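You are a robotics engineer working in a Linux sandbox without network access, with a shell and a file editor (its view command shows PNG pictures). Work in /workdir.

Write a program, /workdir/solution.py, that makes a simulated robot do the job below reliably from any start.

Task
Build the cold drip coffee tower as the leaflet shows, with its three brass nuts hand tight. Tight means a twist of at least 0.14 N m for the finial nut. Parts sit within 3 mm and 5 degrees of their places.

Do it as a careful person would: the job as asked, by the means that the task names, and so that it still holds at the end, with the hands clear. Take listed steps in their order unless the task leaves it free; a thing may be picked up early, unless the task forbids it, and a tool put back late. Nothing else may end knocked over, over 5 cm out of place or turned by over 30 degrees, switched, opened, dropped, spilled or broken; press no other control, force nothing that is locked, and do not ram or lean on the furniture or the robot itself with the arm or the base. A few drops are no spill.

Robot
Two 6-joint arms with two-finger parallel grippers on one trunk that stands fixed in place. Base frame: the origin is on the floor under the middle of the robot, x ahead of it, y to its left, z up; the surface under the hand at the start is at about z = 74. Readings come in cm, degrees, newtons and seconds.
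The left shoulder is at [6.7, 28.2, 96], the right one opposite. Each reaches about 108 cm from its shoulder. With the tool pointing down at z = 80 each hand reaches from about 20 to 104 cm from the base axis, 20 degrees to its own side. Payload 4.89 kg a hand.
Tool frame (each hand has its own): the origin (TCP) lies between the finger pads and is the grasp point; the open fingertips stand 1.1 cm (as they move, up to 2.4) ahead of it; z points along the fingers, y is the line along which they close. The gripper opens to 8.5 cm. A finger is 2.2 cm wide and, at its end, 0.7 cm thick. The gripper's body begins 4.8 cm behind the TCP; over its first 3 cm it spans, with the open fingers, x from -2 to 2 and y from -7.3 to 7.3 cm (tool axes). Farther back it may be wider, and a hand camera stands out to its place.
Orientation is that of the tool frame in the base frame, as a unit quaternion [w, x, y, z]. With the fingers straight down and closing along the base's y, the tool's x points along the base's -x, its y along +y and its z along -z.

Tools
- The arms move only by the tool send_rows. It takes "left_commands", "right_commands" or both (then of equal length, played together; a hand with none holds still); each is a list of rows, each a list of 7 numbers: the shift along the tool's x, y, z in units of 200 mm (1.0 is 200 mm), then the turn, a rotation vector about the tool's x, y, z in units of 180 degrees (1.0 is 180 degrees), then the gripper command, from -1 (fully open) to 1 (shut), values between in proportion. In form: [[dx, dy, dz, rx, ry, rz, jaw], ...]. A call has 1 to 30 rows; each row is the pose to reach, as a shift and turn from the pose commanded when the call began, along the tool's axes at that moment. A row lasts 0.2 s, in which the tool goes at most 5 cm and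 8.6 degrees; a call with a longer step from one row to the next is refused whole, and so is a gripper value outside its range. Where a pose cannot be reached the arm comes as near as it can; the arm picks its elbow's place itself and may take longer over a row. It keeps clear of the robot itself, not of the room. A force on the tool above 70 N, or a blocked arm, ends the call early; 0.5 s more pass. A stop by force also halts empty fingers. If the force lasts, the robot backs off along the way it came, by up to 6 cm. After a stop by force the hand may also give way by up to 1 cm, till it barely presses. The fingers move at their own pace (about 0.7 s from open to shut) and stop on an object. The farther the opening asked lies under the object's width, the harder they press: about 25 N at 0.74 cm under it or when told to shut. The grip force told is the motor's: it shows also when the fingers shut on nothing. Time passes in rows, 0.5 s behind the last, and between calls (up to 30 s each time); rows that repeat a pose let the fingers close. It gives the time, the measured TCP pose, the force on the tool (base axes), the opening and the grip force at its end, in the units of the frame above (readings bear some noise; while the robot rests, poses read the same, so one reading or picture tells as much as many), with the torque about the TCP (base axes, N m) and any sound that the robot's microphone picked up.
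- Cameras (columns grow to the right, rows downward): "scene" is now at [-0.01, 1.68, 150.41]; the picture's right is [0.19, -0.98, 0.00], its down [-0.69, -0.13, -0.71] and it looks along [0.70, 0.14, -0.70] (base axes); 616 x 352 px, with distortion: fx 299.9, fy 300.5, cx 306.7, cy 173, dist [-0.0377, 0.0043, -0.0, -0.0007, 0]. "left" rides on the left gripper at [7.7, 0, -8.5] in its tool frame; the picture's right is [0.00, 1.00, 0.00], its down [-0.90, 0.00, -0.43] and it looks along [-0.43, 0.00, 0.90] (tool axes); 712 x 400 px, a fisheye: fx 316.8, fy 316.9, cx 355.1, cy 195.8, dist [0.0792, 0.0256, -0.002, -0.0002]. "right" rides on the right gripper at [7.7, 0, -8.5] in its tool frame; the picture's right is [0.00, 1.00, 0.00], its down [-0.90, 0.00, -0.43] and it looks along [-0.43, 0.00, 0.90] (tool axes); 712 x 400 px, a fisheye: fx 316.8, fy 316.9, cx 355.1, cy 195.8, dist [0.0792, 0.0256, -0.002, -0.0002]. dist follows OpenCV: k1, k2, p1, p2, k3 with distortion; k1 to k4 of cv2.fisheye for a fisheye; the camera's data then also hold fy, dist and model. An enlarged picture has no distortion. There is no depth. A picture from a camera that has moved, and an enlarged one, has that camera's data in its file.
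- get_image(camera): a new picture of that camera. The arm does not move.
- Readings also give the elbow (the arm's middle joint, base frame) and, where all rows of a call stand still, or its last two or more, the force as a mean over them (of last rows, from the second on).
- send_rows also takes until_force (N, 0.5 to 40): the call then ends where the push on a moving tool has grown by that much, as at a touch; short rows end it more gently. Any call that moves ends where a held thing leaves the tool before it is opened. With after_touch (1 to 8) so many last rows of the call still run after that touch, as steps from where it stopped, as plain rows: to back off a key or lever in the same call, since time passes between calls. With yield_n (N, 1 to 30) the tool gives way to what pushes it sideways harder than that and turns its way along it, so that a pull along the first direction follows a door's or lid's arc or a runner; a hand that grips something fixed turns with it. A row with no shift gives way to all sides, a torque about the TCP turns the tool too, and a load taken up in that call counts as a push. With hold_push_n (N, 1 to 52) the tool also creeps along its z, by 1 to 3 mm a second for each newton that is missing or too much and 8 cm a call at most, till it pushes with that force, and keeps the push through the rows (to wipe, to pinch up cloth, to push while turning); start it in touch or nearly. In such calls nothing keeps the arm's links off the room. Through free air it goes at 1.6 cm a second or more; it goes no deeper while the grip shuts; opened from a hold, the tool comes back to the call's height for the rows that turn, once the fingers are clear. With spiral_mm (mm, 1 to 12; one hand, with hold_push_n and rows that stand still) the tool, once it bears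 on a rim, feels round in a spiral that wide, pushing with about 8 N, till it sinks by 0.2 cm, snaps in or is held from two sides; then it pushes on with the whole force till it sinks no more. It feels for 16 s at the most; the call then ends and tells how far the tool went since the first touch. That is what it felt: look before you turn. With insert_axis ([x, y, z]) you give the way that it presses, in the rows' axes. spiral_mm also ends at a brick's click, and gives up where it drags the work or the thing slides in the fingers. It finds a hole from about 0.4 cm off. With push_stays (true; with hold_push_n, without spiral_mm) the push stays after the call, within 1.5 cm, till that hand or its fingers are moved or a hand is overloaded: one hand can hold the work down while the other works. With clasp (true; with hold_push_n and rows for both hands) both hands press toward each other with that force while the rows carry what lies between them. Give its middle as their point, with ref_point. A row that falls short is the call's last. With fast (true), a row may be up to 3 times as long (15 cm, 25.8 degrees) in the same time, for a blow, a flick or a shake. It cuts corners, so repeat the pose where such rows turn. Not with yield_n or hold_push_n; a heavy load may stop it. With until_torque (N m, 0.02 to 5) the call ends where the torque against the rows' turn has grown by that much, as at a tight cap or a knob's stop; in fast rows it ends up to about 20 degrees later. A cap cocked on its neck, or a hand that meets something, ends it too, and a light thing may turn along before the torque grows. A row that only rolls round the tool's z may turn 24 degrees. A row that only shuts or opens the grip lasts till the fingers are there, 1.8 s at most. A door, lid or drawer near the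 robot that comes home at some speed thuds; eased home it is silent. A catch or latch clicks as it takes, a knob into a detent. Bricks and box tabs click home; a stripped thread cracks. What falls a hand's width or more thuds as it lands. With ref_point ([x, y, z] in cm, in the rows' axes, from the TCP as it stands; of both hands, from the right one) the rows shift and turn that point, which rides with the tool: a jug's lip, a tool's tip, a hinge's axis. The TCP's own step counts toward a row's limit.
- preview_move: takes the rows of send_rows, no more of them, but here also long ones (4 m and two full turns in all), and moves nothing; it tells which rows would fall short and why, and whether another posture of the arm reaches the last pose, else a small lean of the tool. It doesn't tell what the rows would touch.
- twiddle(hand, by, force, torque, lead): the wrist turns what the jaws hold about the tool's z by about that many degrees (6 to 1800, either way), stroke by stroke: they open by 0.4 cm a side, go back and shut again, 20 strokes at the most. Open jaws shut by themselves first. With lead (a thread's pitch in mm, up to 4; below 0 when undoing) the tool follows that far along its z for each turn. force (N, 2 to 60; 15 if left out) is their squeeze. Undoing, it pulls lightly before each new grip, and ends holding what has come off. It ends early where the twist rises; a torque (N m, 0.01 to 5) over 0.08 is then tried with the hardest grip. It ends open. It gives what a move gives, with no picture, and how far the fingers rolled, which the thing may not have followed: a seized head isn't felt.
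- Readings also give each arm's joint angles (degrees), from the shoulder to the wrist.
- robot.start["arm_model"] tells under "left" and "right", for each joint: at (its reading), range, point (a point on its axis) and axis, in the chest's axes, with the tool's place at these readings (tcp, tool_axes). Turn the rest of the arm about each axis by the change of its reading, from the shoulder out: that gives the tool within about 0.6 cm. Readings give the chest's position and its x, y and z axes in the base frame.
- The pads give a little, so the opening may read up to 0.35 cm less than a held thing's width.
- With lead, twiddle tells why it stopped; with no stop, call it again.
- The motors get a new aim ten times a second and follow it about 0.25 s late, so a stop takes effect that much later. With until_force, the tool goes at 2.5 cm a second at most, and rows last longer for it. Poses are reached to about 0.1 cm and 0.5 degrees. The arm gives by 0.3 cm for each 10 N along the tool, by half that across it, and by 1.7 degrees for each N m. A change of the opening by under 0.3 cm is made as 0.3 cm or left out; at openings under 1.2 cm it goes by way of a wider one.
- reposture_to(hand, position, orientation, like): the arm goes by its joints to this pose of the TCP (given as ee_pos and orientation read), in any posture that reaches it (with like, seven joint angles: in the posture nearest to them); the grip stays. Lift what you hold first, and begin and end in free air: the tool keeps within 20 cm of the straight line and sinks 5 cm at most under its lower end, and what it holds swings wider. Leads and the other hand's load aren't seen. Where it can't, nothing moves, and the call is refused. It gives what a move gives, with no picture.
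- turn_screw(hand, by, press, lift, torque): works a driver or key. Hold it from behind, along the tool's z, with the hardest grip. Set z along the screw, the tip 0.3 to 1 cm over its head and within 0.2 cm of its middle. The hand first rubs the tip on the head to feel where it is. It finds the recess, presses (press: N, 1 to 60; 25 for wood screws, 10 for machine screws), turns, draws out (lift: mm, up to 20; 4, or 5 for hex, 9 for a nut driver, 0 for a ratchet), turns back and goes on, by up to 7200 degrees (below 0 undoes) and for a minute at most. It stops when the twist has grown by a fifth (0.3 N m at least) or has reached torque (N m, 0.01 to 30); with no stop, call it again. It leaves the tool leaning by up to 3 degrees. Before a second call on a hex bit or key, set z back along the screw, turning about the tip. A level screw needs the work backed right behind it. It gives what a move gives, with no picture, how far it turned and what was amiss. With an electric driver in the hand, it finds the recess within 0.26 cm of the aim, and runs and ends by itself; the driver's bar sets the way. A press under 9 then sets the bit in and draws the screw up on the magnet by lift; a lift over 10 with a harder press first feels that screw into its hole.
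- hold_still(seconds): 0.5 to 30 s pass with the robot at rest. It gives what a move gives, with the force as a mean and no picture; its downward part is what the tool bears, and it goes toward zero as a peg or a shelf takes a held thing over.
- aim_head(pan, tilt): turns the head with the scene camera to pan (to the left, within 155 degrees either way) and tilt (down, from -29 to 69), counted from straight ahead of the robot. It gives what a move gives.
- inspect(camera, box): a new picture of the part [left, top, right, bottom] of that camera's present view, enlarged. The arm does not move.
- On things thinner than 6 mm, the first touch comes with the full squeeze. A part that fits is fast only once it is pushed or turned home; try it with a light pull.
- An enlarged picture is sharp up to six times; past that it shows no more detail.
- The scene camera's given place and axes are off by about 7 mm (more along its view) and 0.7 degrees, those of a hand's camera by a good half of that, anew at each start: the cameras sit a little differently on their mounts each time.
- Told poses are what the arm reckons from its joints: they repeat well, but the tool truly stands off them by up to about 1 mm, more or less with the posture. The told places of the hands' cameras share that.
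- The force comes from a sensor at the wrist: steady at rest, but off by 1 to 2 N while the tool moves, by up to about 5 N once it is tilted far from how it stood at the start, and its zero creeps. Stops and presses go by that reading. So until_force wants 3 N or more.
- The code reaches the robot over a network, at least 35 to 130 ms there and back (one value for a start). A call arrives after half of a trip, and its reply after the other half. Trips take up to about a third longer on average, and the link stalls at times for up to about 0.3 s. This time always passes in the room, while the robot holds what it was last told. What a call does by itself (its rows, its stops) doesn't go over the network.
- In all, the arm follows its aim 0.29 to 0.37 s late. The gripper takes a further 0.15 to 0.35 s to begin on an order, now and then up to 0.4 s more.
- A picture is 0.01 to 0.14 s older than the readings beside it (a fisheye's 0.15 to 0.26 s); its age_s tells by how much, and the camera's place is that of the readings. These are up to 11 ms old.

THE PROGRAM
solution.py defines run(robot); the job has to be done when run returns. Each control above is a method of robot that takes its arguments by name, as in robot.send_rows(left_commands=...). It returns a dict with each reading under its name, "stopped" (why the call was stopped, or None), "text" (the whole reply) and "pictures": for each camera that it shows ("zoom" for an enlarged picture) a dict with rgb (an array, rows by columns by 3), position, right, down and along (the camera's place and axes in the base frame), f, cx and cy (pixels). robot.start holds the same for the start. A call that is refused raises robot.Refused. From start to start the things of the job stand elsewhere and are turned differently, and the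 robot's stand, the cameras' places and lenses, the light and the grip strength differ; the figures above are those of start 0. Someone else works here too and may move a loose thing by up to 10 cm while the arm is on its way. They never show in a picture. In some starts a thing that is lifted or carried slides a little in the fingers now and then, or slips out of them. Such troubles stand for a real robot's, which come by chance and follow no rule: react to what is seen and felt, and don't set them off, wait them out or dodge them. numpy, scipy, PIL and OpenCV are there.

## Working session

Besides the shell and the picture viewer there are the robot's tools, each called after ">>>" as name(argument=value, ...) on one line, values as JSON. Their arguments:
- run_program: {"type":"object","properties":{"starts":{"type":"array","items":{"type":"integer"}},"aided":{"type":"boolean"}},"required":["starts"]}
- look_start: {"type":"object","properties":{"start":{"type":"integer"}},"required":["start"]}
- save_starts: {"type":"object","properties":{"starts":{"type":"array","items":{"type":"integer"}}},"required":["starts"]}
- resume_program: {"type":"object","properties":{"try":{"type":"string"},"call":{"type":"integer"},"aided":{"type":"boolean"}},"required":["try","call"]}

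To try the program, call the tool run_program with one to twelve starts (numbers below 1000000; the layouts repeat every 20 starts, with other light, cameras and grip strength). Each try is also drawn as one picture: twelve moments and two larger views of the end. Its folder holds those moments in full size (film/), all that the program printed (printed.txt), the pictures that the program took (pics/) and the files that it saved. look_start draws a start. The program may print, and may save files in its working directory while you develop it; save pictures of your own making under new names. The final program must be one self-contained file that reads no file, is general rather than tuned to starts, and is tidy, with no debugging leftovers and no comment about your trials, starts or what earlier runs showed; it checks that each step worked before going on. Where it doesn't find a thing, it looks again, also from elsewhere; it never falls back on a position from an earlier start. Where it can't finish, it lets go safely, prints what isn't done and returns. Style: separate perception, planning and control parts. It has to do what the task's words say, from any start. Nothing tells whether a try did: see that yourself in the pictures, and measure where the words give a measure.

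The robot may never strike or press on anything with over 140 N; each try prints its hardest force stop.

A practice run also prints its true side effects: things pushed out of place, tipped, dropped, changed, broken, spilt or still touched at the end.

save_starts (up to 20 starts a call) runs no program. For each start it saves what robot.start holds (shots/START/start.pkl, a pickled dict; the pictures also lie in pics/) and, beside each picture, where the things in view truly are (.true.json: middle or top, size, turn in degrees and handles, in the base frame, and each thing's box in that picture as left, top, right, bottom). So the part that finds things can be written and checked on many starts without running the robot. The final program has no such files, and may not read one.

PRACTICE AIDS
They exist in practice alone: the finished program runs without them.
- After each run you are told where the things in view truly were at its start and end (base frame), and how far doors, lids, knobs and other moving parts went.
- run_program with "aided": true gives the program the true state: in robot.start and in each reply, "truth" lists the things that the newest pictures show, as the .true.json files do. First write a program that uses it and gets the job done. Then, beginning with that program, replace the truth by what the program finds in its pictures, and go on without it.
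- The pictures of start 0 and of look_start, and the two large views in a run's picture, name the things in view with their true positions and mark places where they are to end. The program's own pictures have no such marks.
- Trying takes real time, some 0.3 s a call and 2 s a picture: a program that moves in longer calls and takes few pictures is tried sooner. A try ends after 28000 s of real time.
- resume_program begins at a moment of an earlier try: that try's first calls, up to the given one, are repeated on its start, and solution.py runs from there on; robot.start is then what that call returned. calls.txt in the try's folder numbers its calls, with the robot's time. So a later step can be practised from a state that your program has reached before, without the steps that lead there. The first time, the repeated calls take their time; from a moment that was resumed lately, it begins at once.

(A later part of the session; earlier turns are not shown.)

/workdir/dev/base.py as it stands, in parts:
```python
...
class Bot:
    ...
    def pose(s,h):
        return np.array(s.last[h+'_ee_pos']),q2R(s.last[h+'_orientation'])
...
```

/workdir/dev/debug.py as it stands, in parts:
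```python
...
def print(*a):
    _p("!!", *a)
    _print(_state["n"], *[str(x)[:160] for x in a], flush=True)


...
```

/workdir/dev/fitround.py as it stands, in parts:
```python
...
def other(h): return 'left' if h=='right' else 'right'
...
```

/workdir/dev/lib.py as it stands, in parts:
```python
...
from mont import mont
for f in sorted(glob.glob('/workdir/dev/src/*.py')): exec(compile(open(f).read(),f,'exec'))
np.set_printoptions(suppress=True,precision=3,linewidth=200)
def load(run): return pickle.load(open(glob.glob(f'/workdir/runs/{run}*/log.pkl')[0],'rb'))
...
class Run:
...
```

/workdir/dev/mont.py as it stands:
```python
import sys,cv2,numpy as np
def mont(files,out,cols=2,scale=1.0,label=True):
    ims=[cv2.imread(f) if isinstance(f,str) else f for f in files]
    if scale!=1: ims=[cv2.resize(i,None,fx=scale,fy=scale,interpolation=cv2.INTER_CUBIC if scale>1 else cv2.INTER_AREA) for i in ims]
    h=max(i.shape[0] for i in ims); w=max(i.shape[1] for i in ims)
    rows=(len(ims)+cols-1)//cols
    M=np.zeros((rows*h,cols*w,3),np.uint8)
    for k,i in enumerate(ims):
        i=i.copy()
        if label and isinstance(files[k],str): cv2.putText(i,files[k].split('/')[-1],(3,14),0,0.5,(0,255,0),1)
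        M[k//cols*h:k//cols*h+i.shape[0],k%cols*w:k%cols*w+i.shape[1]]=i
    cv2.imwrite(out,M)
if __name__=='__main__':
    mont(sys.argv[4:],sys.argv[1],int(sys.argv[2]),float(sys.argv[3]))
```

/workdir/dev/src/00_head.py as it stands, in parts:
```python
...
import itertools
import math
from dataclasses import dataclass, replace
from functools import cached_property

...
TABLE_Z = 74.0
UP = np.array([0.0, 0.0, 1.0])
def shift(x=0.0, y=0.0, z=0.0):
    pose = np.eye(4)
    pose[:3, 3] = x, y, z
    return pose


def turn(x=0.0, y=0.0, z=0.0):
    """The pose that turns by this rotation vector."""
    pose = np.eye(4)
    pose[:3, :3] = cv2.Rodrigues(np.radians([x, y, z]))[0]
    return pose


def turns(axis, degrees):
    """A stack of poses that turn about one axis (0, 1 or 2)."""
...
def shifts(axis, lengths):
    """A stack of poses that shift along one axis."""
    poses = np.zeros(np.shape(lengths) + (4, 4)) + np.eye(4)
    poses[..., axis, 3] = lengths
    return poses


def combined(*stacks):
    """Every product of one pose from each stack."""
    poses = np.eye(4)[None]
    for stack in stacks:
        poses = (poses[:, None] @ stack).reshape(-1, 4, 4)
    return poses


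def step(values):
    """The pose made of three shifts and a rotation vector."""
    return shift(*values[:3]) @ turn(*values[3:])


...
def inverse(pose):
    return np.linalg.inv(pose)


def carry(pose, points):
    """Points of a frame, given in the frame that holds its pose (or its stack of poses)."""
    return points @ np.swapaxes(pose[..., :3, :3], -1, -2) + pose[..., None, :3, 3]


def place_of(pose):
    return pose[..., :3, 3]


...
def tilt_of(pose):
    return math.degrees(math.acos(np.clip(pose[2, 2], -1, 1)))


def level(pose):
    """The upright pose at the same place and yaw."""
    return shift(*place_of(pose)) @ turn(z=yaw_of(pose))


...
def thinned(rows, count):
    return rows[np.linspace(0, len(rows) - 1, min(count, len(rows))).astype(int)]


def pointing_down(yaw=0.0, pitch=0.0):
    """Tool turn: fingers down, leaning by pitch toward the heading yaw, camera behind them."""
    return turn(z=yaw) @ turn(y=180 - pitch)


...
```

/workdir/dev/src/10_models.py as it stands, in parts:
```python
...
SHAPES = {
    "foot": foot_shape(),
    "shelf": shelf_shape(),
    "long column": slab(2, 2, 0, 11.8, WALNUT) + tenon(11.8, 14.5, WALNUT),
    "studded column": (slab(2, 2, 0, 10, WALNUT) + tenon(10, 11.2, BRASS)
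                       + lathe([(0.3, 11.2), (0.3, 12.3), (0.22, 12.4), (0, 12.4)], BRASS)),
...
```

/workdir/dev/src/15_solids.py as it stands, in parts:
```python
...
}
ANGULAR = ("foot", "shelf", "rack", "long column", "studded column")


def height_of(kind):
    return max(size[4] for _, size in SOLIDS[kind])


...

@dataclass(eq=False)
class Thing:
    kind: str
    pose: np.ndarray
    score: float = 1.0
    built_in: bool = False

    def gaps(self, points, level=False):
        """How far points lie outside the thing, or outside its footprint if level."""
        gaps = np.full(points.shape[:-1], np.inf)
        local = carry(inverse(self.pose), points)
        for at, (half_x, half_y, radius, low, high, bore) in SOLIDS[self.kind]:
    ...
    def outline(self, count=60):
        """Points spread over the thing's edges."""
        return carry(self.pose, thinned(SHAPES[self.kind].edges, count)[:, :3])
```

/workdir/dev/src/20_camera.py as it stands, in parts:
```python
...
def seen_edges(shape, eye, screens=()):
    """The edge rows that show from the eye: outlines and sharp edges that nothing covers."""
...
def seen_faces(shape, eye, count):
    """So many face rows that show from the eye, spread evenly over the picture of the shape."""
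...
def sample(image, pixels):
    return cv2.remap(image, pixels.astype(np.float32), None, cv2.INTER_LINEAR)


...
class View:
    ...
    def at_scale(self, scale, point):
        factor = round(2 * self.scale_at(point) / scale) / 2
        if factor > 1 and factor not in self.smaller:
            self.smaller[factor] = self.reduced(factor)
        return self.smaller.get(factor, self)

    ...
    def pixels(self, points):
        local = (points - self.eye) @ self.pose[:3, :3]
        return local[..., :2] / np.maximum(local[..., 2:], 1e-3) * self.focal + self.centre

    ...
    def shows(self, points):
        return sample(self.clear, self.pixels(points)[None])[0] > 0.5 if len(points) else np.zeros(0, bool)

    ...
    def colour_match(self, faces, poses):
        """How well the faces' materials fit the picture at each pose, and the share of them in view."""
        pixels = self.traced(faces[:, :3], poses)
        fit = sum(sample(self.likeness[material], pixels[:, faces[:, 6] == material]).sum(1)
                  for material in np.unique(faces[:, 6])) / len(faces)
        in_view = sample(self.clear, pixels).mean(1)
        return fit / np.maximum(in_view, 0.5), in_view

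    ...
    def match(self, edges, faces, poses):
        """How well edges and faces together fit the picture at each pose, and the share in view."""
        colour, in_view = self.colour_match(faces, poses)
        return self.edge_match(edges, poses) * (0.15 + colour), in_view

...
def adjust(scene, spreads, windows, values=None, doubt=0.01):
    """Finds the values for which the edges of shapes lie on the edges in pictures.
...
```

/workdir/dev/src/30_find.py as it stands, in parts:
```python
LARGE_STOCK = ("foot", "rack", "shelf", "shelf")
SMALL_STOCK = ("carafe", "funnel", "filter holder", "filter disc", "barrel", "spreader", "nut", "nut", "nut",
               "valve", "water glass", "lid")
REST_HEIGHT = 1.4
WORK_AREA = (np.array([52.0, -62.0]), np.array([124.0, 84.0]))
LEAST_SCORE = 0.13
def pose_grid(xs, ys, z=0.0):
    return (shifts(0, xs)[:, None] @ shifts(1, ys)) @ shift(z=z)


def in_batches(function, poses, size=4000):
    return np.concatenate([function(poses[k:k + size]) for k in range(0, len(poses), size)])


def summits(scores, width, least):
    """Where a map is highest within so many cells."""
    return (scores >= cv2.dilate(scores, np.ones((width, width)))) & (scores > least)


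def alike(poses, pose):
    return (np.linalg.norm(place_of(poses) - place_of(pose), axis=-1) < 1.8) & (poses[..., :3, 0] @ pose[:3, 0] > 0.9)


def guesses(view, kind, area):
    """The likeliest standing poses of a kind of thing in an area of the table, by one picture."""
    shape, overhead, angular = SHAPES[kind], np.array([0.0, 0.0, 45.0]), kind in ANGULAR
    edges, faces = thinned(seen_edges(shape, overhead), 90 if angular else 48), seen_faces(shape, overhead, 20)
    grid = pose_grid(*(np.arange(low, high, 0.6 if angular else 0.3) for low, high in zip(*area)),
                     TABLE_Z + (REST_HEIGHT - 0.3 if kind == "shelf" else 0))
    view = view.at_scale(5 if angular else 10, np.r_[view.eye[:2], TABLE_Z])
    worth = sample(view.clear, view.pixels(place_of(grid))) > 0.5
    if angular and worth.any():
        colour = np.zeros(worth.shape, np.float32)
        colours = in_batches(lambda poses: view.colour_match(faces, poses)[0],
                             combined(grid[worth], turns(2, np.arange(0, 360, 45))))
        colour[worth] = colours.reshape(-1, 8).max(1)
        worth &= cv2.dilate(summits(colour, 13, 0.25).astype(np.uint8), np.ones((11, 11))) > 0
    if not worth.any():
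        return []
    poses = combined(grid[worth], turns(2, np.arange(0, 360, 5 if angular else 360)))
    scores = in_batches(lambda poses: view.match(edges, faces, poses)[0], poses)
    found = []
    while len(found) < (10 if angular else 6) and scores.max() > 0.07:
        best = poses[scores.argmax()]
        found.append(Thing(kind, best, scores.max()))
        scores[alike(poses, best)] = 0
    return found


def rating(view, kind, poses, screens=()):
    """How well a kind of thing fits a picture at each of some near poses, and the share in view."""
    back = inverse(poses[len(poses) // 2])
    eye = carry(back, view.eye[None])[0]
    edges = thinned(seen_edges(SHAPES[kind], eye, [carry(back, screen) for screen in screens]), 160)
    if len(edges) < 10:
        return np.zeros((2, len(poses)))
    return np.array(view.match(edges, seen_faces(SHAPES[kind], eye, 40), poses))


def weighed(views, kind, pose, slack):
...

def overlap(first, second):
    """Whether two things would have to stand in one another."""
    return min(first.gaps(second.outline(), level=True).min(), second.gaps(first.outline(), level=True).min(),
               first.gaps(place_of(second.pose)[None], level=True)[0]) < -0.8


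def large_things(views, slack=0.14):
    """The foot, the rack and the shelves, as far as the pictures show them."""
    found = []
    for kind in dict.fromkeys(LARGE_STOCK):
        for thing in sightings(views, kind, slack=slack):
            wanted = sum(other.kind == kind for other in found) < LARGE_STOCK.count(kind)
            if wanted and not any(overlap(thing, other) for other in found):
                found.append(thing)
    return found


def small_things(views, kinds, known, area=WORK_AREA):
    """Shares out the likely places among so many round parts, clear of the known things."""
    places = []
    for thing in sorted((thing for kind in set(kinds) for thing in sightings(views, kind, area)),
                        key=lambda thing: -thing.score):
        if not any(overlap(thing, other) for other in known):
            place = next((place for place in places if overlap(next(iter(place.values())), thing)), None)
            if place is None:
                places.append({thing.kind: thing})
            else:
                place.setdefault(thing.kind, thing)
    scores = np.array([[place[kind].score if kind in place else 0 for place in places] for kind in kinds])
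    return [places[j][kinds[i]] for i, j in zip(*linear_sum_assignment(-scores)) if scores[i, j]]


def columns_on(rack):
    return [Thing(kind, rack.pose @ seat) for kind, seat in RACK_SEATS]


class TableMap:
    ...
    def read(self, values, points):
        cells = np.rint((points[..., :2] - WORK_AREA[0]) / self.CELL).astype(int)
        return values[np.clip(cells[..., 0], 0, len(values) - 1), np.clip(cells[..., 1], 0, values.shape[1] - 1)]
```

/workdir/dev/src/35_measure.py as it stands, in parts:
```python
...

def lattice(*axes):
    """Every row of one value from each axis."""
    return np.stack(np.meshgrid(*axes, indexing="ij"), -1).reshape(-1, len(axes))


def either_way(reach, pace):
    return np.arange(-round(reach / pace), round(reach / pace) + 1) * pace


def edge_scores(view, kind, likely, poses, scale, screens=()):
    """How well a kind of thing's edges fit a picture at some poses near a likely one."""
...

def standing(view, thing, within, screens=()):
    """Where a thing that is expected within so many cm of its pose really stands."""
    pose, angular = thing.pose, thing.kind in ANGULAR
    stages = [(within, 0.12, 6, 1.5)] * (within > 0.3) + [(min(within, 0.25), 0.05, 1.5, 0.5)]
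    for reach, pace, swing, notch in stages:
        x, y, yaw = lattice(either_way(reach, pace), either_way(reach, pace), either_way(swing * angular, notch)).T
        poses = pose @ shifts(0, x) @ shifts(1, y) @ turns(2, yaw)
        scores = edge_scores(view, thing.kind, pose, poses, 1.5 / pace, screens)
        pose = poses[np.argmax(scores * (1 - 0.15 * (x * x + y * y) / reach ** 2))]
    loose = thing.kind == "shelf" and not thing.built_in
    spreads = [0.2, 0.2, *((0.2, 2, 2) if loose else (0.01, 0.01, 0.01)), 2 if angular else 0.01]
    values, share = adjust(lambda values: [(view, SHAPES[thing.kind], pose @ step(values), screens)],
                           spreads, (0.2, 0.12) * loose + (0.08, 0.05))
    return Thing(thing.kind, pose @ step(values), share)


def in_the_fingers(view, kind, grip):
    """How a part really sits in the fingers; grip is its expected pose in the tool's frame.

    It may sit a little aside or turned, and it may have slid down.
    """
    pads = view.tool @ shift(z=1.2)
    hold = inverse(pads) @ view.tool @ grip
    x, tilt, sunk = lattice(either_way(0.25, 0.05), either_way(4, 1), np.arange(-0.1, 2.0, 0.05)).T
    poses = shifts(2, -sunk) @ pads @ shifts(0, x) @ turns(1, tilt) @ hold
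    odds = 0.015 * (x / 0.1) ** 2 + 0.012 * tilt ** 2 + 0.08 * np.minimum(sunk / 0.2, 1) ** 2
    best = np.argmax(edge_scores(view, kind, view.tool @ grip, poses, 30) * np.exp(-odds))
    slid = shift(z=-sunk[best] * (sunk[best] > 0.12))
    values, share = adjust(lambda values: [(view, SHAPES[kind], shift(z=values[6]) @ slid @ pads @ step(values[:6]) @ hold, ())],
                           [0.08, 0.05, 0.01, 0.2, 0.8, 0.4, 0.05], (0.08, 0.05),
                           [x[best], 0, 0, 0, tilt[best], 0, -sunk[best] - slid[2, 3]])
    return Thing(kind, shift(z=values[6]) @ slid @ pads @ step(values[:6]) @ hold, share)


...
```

```bash
cd /workdir; ls runs/015_start17 runs/015_start17/film | head -60; ls runs/015_start17/pics | tail -8; python - <<'E'
exec(open('/workdir/dev/lib.py').read())
for run,s in ((15,17),(15,3),(15,1)):
    R=Run(run,s); last=None
    print('==',run,s)
    for n,e in R.meta.items():
        if e.get('truth') and n>300:
            row=' '.join(f"{t['name'][:6]}({t['centre'][0]:.1f},{t['centre'][1]:.1f},{t['centre'][2]:.1f}):{t['yaw']}" for t in e['truth'] if ('column' in t['name'] or 'shelf' in t['name'] or 'foot' in t['name']) and (t['centre'][2]>80 or 'foot' in t['name']))
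            if row!=last and row.count(':')>6: print(n,row); last=row
E
```

```text
runs/015_start17:
calls.txt
debug.txt
film
film.png
log.pkl
pics
printed.txt
solution.py

runs/015_start17/film:
00_0s.png
01_50s.png
02_95s.png
03_192s.png
04_272s.png
05_380s.png
06_537s.png
07_741s.png
08_966s.png
09_1330s.png
10_1596s.png
11_1805s.png
536_zoom.json
536_zoom.png
538_zoom.json
538_zoom.png
546_zoom.json
546_zoom.png
554_zoom.json
554_zoom.png
== 15 17
304 tower (71.9,0.3,75.7):-95.0 long c(68.4,5.9,83.3):-5.0 studde(81.2,-26.1,81.2):-87.0 long c(67.4,-4.8,83.2):85.0 studde(68.4,5.9,95.2):85.0 long c(77.2,-0.2,83.3):-5.0 studde(67.4,-4.8,95.2):85.0 tower (72.6,0.2,88.4):-95.0
312 tower (71.9,0.3,75.7):-95.0 long c(68.4,5.9,83.3):-5.0 studde(77.1,-0.3,102.8):-95.0 long c(67.4,-4.8,83.2):85.0 studde(68.4,5.9,95.2):85.0 long c(77.2,-0.2,83.3):-5.0 studde(67.4,-4.8,95.2):85.0 tower (72.6,0.2,88.4):-95.0
322 tower (71.9,0.3,75.7):-95.0 long c(68.4,6.0,83.3):-5.0 studde(77.2,-0.2,95.2):-95.0 long c(67.4,-4.8,83.2):85.0 studde(68.4,5.9,95.2):85.0 long c(77.2,-0.2,83.3):-5.0 studde(67.4,-4.8,95.2):85.0 tower (72.6,0.2,88.4):-95.0
335 tower (71.9,0.3,75.7):-95.0 long c(68.4,6.0,83.3):-5.0 studde(77.2,-0.2,95.2):-95.0 long c(67.4,-4.8,83.2):85.0 studde(68.4,5.9,95.2):85.0 long c(77.2,-0.2,83.3):-5.0 studde(67.4,-4.8,95.2):85.0 tower (72.6,0.3,105.9):-95.0 tower (72.6,0.2,88.4):-95.0
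344 tower (71.9,0.3,75.7):-95.0 long c(68.4,6.0,83.3):-5.0 studde(77.2,-0.2,95.2):-95.0 long c(67.4,-4.8,83.2):85.0 studde(68.4,5.9,95.2):85.0 long c(77.2,-0.2,83.2):-5.0 studde(67.4,-4.8,95.2):85.0 tower (72.6,0.1,99.6):-95.0 tower (72.6,0.2,88.4):-95.0
364 tower (71.9,0.3,75.7):-95.0 long c(68.3,6.0,83.3):-5.0 studde(77.2,-0.2,95.2):-96.0 long c(67.4,-4.8,83.2):81.0 studde(68.3,6.0,95.2):85.0 long c(77.2,-0.2,83.2):-6.0 studde(67.4,-4.8,95.2):78.0 tower (72.6,0.2,99.6):-95.0 tower (72.5,0.2,88.4):-95.0
385 tower (71.9,0.3,75.7):-95.0 long c(68.3,6.0,83.2):-8.0 studde(77.2,-0.2,95.2):-95.0 long c(67.4,-4.8,83.2):82.0 studde(68.3,6.0,95.2):78.0 long c(77.2,-0.2,83.2):-5.0 studde(67.4,-4.8,95.2):78.0 tower (72.5,0.2,99.6):-95.0 tower (72.5,0.2,88.4):-95.0
396 tower (71.9,0.3,75.7):-95.0 long c(68.3,6.0,83.2):-8.0 studde(77.2,-0.2,95.2):-95.0 long c(67.4,-4.8,83.3):82.0 studde(68.3,6.0,95.2):79.0 long c(77.2,-0.2,83.2):-5.0 studde(67.4,-4.8,95.2):78.0 tower (72.5,0.2,99.6):-95.0 tower (72.5,0.2,88.4):-95.0
430 tower (71.9,0.3,75.7):-95.0 long c(68.3,6.0,83.2):-8.0 studde(77.2,-0.2,95.2):-102.0 long c(67.4,-4.8,83.2):82.0 studde(68.3,6.0,95.2):78.0 long c(77.2,-0.2,83.2):-8.0 studde(67.4,-4.8,95.2):78.0 tower (72.5,0.2,99.6):-95.0 tower (72.5,0.2,88.4):-95.0
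446 tower (71.9,0.3,75.7):-95.0 long c(68.3,6.0,83.2):-8.0 studde(77.2,-0.2,95.2):-102.0 long c(67.4,-4.8,83.2):82.0 studde(68.3,6.0,95.2):78.0 long c(77.2,-0.2,83.2):-9.0 studde(67.4,-4.8,95.2):78.0 tower (72.5,0.2,99.6):-95.0 tower (72.5,0.2,88.4):-95.0
== 15 3
305 tower (73.7,0.6,75.7):-51.0 long c(67.1,2.2,83.2):-140.0 studde(77.8,3.9,95.2):-51.0 long c(73.9,-6.2,83.3):-51.0 studde(67.1,2.2,95.2):-50.0 long c(77.8,3.9,83.2):39.0 studde(73.9,-6.1,95.2):-51.0 tower (74.2,1.0,88.4):-51.0
333 tower (73.7,0.6,75.7):-51.0 long c(67.1,2.2,83.2):-140.0 studde(77.8,3.9,95.2):-51.0 long c(73.9,-6.2,83.3):-51.0 studde(67.1,2.2,95.2):-50.0 long c(77.8,3.9,83.2):39.0 studde(73.9,-6.1,95.2):-51.0 tower (74.2,1.0,88.4):-51.0 tower (74.2,1.0,106.0):-50.0
341 tower (73.7,0.6,75.7):-51.0 long c(67.1,2.2,83.2):-140.0 studde(77.8,3.9,95.2):-51.0 long c(73.9,-6.2,83.2):-51.0 studde(67.1,2.2,95.2):-50.0 long c(77.8,3.9,83.2):39.0 studde(73.9,-6.1,95.2):-51.0 tower (74.2,1.0,88.4):-51.0 tower (74.1,1.0,99.6):-51.0
361 tower (73.7,0.6,75.7):-51.0 long c(67.1,2.2,83.2):-140.0 studde(77.8,3.9,95.2):-51.0 long c(73.9,-6.2,83.2):-51.0 studde(67.1,2.2,95.2):-51.0 long c(77.8,3.9,83.2):39.0 studde(73.9,-6.1,95.2):-51.0 tower (74.2,1.0,88.4):-51.0 tower (74.1,1.0,99.6):-51.0
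394 tower (73.7,0.6,75.7):-51.0 long c(67.1,2.2,83.2):-140.0 studde(77.8,3.9,95.2):-50.0 long c(73.9,-6.2,83.2):-51.0 studde(67.1,2.2,95.2):-50.0 long c(77.8,3.9,83.2):39.0 studde(73.9,-6.2,95.2):-51.0 tower (74.2,1.0,88.4):-51.0 tower (74.2,1.0,99.6):-51.0
430 tower (73.7,0.6,75.7):-51.0 long c(67.1,2.2,83.2):-140.0 studde(77.8,3.9,95.2):-51.0 long c(73.9,-6.2,83.2):-51.0 studde(67.1,2.2,95.2):-50.0 long c(77.8,3.9,83.2):39.0 studde(73.9,-6.2,95.2):-51.0 tower (74.1,1.0,88.4):-50.0 tower (74.2,1.0,99.6):-51.0
464 tower (73.7,0.6,75.7):-51.0 long c(67.1,2.2,83.2):-140.0 studde(77.8,3.9,95.2):-51.0 long c(73.9,-6.2,83.2):-51.0 studde(67.1,2.2,95.2):-50.0 long c(77.8,3.9,83.2):39.0 studde(73.9,-6.2,95.2):-51.0 tower (74.1,1.0,88.4):-50.0 tower (74.1,1.0,99.6):-51.0
== 15 1
303 tower (71.6,2.0,75.7):1.0 long c(71.6,7.3,83.2):1.0 studde(82.4,-29.6,81.2):-74.0 long c(66.3,-2.1,83.3):1.0 studde(83.8,-34.6,81.2):-74.0 long c(77.1,-2.1,83.2):1.0 studde(85.3,-39.6,81.2):-74.0 tower (71.6,2.6,88.4):1.0
319 tower (71.6,2.0,75.7):1.0 long c(71.6,7.3,83.2):1.0 studde(82.4,-29.6,81.2):-74.0 long c(66.3,-2.1,83.3):1.0 studde(83.8,-34.6,81.2):-74.0 long c(77.1,-2.1,83.2):1.0 studde(66.4,-2.1,102.9):1.0 tower (71.6,2.6,88.4):1.0
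326 tower (71.6,2.0,75.7):1.0 long c(71.6,7.3,83.2):1.0 studde(82.4,-29.6,81.2):-74.0 long c(66.3,-2.1,83.3):1.0 studde(83.8,-34.6,81.2):-74.0 long c(77.1,-2.1,83.2):1.0 studde(66.3,-2.0,95.2):1.0 tower (71.6,2.6,88.4):1.0
334 tower (71.6,2.0,75.7):1.0 long c(71.6,7.3,83.2):1.0 studde(82.4,-29.6,81.2):-74.0 long c(66.3,-2.1,83.3):1.0 studde(77.2,-2.0,103.1):0.0 long c(77.1,-2.1,83.2):1.0 studde(66.3,-2.0,95.2):1.0 tower (71.6,2.6,88.4):1.0
342 tower (71.6,2.0,75.7):1.0 long c(71.6,7.3,83.3):1.0 studde(82.4,-29.6,81.2):-74.0 long c(66.3,-2.1,83.2):1.0 studde(77.1,-2.0,95.2):1.0 long c(77.1,-2.0,83.2):1.0 studde(66.3,-2.1,95.2):1.0 tower (71.6,2.6,88.4):1.0
351 tower (71.6,2.0,75.7):1.0 long c(71.6,7.3,83.3):1.0 studde(71.6,7.4,102.6):0.0 long c(66.3,-2.1,83.2):1.0 studde(77.1,-2.0,95.2):1.0 long c(77.1,-2.0,83.2):1.0 studde(66.3,-2.1,95.2):1.0 tower (71.6,2.6,88.4):1.0
361 tower (71.6,2.0,75.7):1.0 long c(71.6,7.3,83.2):1.0 studde(71.5,7.3,95.2):0.0 long c(66.3,-2.1,83.2):1.0 studde(77.1,-2.0,95.2):1.0 long c(77.1,-2.0,83.2):1.0 studde(66.3,-2.1,95.2):1.0 tower (71.6,2.6,88.4):1.0
373 tower (71.6,2.0,75.7):1.0 long c(71.6,7.3,83.2):1.0 studde(71.5,7.3,95.2):0.0 long c(66.3,-2.1,83.2):1.0 studde(77.1,-2.0,95.2):1.0 long c(77.1,-2.0,83.2):1.0 studde(66.3,-2.1,95.2):1.0 tower (71.6,2.6,88.4):1.0 tower (71.7,2.6,105.9):1.0
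382 tower (71.6,2.0,75.7):1.0 long c(71.6,7.3,83.2):1.0 studde(71.6,7.3,95.2):1.0 long c(66.3,-2.1,83.2):1.0 studde(77.1,-2.0,95.2):1.0 long c(77.1,-2.0,83.2):1.0 studde(66.3,-2.1,95.2):1.0 tower (71.6,2.6,88.4):1.0 tower (71.7,2.6,99.6):1.0
404 tower (71.6,2.0,75.7):1.0 long c(71.6,7.3,83.2):-3.0 studde(71.6,7.3,95.2):-6.0 long c(66.2,-2.1,83.2):1.0 studde(77.1,-2.1,95.2):1.0 long c(77.1,-2.0,83.2):1.0 studde(66.2,-2.1,95.2):1.0 tower (71.6,2.7,88.4):0.0 tower (71.6,2.6,99.6):1.0
438 tower (71.6,2.0,75.7):1.0 long c(71.6,7.3,83.2):-3.0 studde(71.6,7.3,95.2):-6.0 long c(66.2,-2.1,83.2):-3.0 studde(77.1,-2.0,95.2):1.0 long c(77.1,-2.0,83.2):1.0 studde(66.3,-2.1,95.2):-3.0 tower (71.6,2.6,88.4):1.0 tower (71.6,2.6,99.6):1.0
```

```bash
cd /workdir; cp -r dev/src dev/src_v1; python - <<'E'
import re
def sub(f,a,b,cnt=1):
    p='/workdir/dev/src/'+f; s=open(p).read(); assert s.count(a)>=1,(f,a); assert cnt==0 or s.count(a)==cnt,(f,a,s.count(a)); open(p,'w').write(s.replace(a,b))

# ---- solids
sub('15_solids.py','''@dataclass(eq=False)
class Thing:
    kind: str
    pose: np.ndarray
    score: float = 1.0
    built_in: bool = False

    def gaps(self, points, level=False):
        """How far points lie outside the thing, or outside its footprint if level."""
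        gaps = np.full(points.shape[:-1], np.inf)
''','''def on_its_side(kind):
    """The pose of a part that has fallen over, with its middle above the origin."""
    return shift(-height_of(kind) / 2, 0, LYING_RADIUS[kind]) @ turn(y=90)


@dataclass(eq=False)
class Thing:
    kind: str
    pose: np.ndarray
    score: float = 1.0
    built_in: bool = False

    @property
    def middle(self):
        return place_of(self.pose @ shift(z=height_of(self.kind) / 2))

    @property
    def lying(self):
        return tilt_of(self.pose) > 45

    @property
    def shows_its_yaw(self):
        return self.lying or self.kind in ANGULAR

    def nudged(self, xs, ys, yaws):
        """Its poses once it is shifted on the level and turned about its middle."""
        middle = shift(*self.middle)
        return shifts(0, xs) @ shifts(1, ys) @ middle @ turns(2, yaws) @ inverse(middle) @ self.pose

    def gaps(self, points, level=False):
        """How far points lie outside the thing, or outside its footprint if level."""
        if level and self.lying:
            return self.gaps(points * (1, 1, 0) + self.middle * UP)
        gaps = np.full(points.shape[:-1], np.inf)
''')
sub('15_solids.py','''ANGULAR = ("foot", "shelf", "rack", "long column", "studded column")
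''','''COLUMNS = ("long column", "studded column")
ANGULAR = ("foot", "shelf", "rack", *COLUMNS)
LYING_RADIUS = {"long column": 1.0, "studded column": 1.0, "nut": 1.08, "barrel": 2.6, "water glass": 2.95,
                "carafe": 3.8, "valve": 2.35}
''')

# ---- geometry helpers
sub('00_head.py','''def pointing_down(''','''def lattice(*axes):
    """Every row of one value from each axis."""
    return np.stack(np.meshgrid(*axes, indexing="ij"), -1).reshape(-1, len(axes))


def either_way(reach, pace):
    return np.arange(-round(reach / pace), round(reach / pace) + 1) * pace


def pointing_down(''')
sub('00_head.py','import math\n','import math\nfrom collections import Counter\n')
sub('35_measure.py','''def lattice(*axes):
    """Every row of one value from each axis."""
    return np.stack(np.meshgrid(*axes, indexing="ij"), -1).reshape(-1, len(axes))


def either_way(reach, pace):
    return np.arange(-round(reach / pace), round(reach / pace) + 1) * pace


''','')

# ---- finding
s=open('/workdir/dev/src/30_find.py').read()
a=s.index('def alike('); b=s.index('def overlap(')
s=s[:a]+'''def alike(poses, pose):
    near = np.linalg.norm(place_of(poses) - place_of(pose), axis=-1) < 1.8
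    return near & ((poses[..., :3, :3] * pose[:3, :3]).sum((-2, -1)) > 2.8)


def usual_rest(kind):
    """How a kind of thing stands over the table: a shelf lies on a rest."""
    return shift(z=REST_HEIGHT - 0.3 if kind == "shelf" else 0)


def rests_of(kind):
    """Every way in which a kind of thing may have come to rest over the table."""
    if kind in COLUMNS:
        return [shift(z=1), np.eye(4), on_its_side(kind), shift(z=1) @ on_its_side(kind)]
    return [usual_rest(kind)] + ([on_its_side(kind)] if kind in LYING_RADIUS else [])


def guesses(view, kind, rest, area):
    """The likeliest poses of a kind of thing that rests so in an area of the table, by one picture."""
    shape, overhead = SHAPES[kind], carry(inverse(rest), 45 * UP[None])[0]
    turned, large = Thing(kind, rest).shows_its_yaw, kind in LARGE_STOCK
    edges, faces = thinned(seen_edges(shape, overhead), 90 if turned else 48), seen_faces(shape, overhead, 20)
    grid = pose_grid(*(np.arange(low, high, 0.6 if large else 0.3) for low, high in zip(*area)), TABLE_Z)
    view = view.at_scale(5 if large else 10, np.r_[view.eye[:2], TABLE_Z])
    worth = sample(view.clear, view.pixels(place_of(grid))) > 0.5
    if turned and worth.any():
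        colour, yaws = np.zeros(worth.shape, np.float32), np.arange(0, 360, 15 if kind in COLUMNS else 45)
        colours = in_batches(lambda poses: view.colour_match(faces, poses)[0],
                             combined(grid[worth], turns(2, yaws)) @ rest)
        colour[worth] = colours.reshape(-1, len(yaws)).max(1)
        worth &= cv2.dilate(summits(colour, 13, 0.25).astype(np.uint8), np.ones((11, 11))) > 0
    if not worth.any():
        return []
    notch = 360 if not turned else 5 if large else 3 if kind in COLUMNS else 10
    poses = combined(grid[worth], turns(2, np.arange(0, 360, notch))) @ rest
    scores = in_batches(lambda poses: view.match(edges, faces, poses)[0], poses)
    found = []
    while len(found) < (10 if turned else 6) and scores.max() > 0.07:
        best = poses[scores.argmax()]
        found.append(Thing(kind, best, scores.max()))
        scores[alike(poses, best)] = 0
    return found


def rating(view, kind, poses):
    """How well a kind of thing fits a picture at each of some near poses, and the share in view."""
    eye = carry(inverse(poses[len(poses) // 2]), view.eye[None])[0]
    return view.match(thinned(seen_edges(SHAPES[kind], eye), 160), seen_faces(SHAPES[kind], eye, 40), poses)


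def weighed(views, guess, slack):
    """The best pose near a guess by every picture that shows it, each allowed to be off by the slack."""
    offsets, width = either_way(1, 0.14), 2 * round(slack / 0.14) + 1
    poses = guess.nudged(*lattice(offsets, offsets, either_way(4 * guess.shows_its_yaw, 2)).T)
    scores, weights = np.zeros(len(poses)), 0.1
    for view in views:
        if view.shows(carry(guess.pose, thinned(SHAPES[guess.kind].faces, 20)[:, :3])).mean() > 0.4:
            score, in_view = rating(view.at_scale(10, guess.middle), guess.kind, poses)
            slackened = cv2.dilate(score.reshape(len(offsets), len(offsets), -1), np.ones((width, width)))
            scores += in_view.mean() ** 2 * (0.8 * slackened.ravel() + 0.2 * score)
            weights += in_view.mean() ** 2
    return Thing(guess.kind, poses[scores.argmax()], scores.max() / weights)


def may_lean(thing):
    """Whether a thing may lie half on something: a shelf on its rest, or a part that has fallen over."""
    return thing.lying or thing.kind == "shelf" and not thing.built_in


def leaning(views, thing):
    """A thing with its height and tilt fitted too."""
    views = [view for view in views if view.shows(thing.outline()).mean() > 0.5]
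    if thing.score < 0.15 or not views:
        return thing
    middle = shift(*thing.middle)

    def moved(values):
        return middle @ step(values) @ inverse(middle) @ thing.pose

    values, _ = adjust(lambda values: [(view, SHAPES[thing.kind], moved(values), ()) for view in views],
                       [0.6, 0.6, 0.8, 6, 6, 3], (0.9, 0.7, 0.5)[:3 * (thing.kind in ANGULAR)] + (0.35, 0.25))
    scores = [rating(view.at_scale(10, thing.middle), thing.kind, moved(values)[None])[0][0] for view in views]
    return Thing(thing.kind, moved(values), float(np.mean(scores)))


def sightings(views, kind, rest, area=WORK_AREA, slack=0.14):
    """Every place in an area of the table where a kind of thing may rest in this way."""
    kept = []
    for guess in best_first(guess for view in views for guess in guesses(view, kind, rest, area)):
        if len(kept) < 16 and not any(alike(guess.pose, other.pose) for other in kept):
            kept.append(guess)
    found = [leaning(views, weighed(views, guess, 0.5 if kind in ANGULAR else slack)) if may_lean(guess)
             else weighed(views, guess, slack) for guess in kept]
    return best_first(thing for thing in found if thing.score > LEAST_SCORE)


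def best_first(things):
    return sorted(things, key=lambda thing: -thing.score)


'''+s[b:]
s=s.replace('for thing in sightings(views, kind, slack=slack):','for thing in sightings(views, kind, usual_rest(kind), slack=slack):')
s=s.replace('''def small_things(views, kinds, known, area=WORK_AREA):
    """Shares out the likely places among so many round parts, clear of the known things."""
    places = []
    for thing in sorted((thing for kind in set(kinds) for thing in sightings(views, kind, area)),
                        key=lambda thing: -thing.score):
''','''def small_things(views, known):
    """Shares out the likely places among the round parts, clear of the known things."""
    places, kinds = [], SMALL_STOCK
    for thing in best_first(thing for kind in set(kinds) for thing in sightings(views, kind, usual_rest(kind))):
''')
s=s.replace('''def columns_on(rack):''','''def strayed(views, kind, known, area):
    """The likeliest sighting in an area of a thing that was moved or has fallen, or None."""
    found = best_first(thing for rest in rests_of(kind) for thing in sightings(views, kind, rest, area))
    known = [other for other in known if not (kind in COLUMNS and other.kind == "rack")]
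    return next((thing for thing in found if not any(overlap(thing, other) for other in known)), None)


def columns_on(rack):''')
s=s.replace('first.gaps(place_of(second.pose)[None], level=True)[0]) < -0.8','first.gaps(second.middle[None], level=True)[0]) < -0.8')
open('/workdir/dev/src/30_find.py','w').write(s)

s=open('/workdir/dev/src/35_measure.py').read()
a=s.index('def standing('); b=s.index('def in_the_fingers(')
s=s[:a]+'''def standing(view, thing, within, screens=()):
    """Where a thing that is expected within so many cm of its pose really stands."""
    seen, turned, loose = thing, thing.shows_its_yaw, may_lean(thing)
    rounds = [(within, 0.12, 6, 1.5)] * (within > 0.3) + [(min(within, 0.25), 0.05, 1.5, 0.5)]
    for reach, pace, swing, notch in rounds:
        x, y, yaw = lattice(either_way(reach, pace), either_way(reach, pace), either_way(swing * turned, notch)).T
        poses = seen.nudged(x, y, yaw)
        scores = edge_scores(view, thing.kind, seen.pose, poses, 1.5 / pace, screens)
        seen = replace(seen, pose=poses[np.argmax(scores * (1 - 0.15 * (x * x + y * y) / reach ** 2))])
    middle = shift(*seen.middle)

    def moved(values):
        return middle @ step(values) @ inverse(middle) @ seen.pose

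    free_height = loose and thing.kind in ANGULAR
    spreads = [0.2, 0.2, *((0.2, 2, 2) if free_height else (0.003, 0.003, 0.003)), 2 if turned else 0.01]
    values, share = adjust(lambda values: [(view, SHAPES[thing.kind], moved(values), screens)],
                           spreads, (0.2, 0.12) * loose + (0.08, 0.05))
    return Thing(thing.kind, moved(values), share)


'''+s[b:]
open('/workdir/dev/src/35_measure.py','w').write(s)
E
python - <<'E'
import pickle
st=pickle.load(open('/workdir/shots/0/start.pkl','rb')); print(st['arm_model']['left']['range'], list(st))
E
cat /workdir/dev/evheld.py
```

```text
[[-170.0, 170.0], [-95.0, 112.0], [0.0, 0.0], [2.0, 164.0], [-66.0, 273.0], [-170.0, 170.0], [-175.0, 175.0]] ['stopped', 'text', 'time_s', 'left_ee_pos', 'left_orientation', 'left_contact_force', 'left_ft_torque', 'left_width', 'left_grasp_force', 'left_joint angles', 'left_elbow', 'right_ee_pos', 'right_orientation', 'right_contact_force', 'right_ft_torque', 'right_width', 'right_grasp_force', 'right_joint angles', 'right_elbow', 'chest position', 'chest axes', 'head pan, tilt', 'pictures', 'arm_model']
exec(open('/workdir/dev/lib.py').read())
import collections
R=collections.defaultdict(list)
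for a in sys.argv[1:]:
    run,s=map(int,a.split(':')); r=Run(run,s)
    for e in r.fits('held'):
        v=r.view(e['n']); grip=inverse(v.tool)@e['prior']; t=in_the_fingers(v,e['kind'],grip)
        d=place_of(t.pose-e['prior']); xa=unit(np.cross(v.tool[:3,1],UP)); tl=step_values(inverse(v.tool)@t.pose@inverse(grip))[4]
        R[e['kind']].append(f"{s}#{e['n']}({d@xa:.2f},{d[2]:.2f},{tl:.1f}|{t.score:.2f})".replace('0.','.'))
for k in R: print(k,' '.join(R[k]))
```

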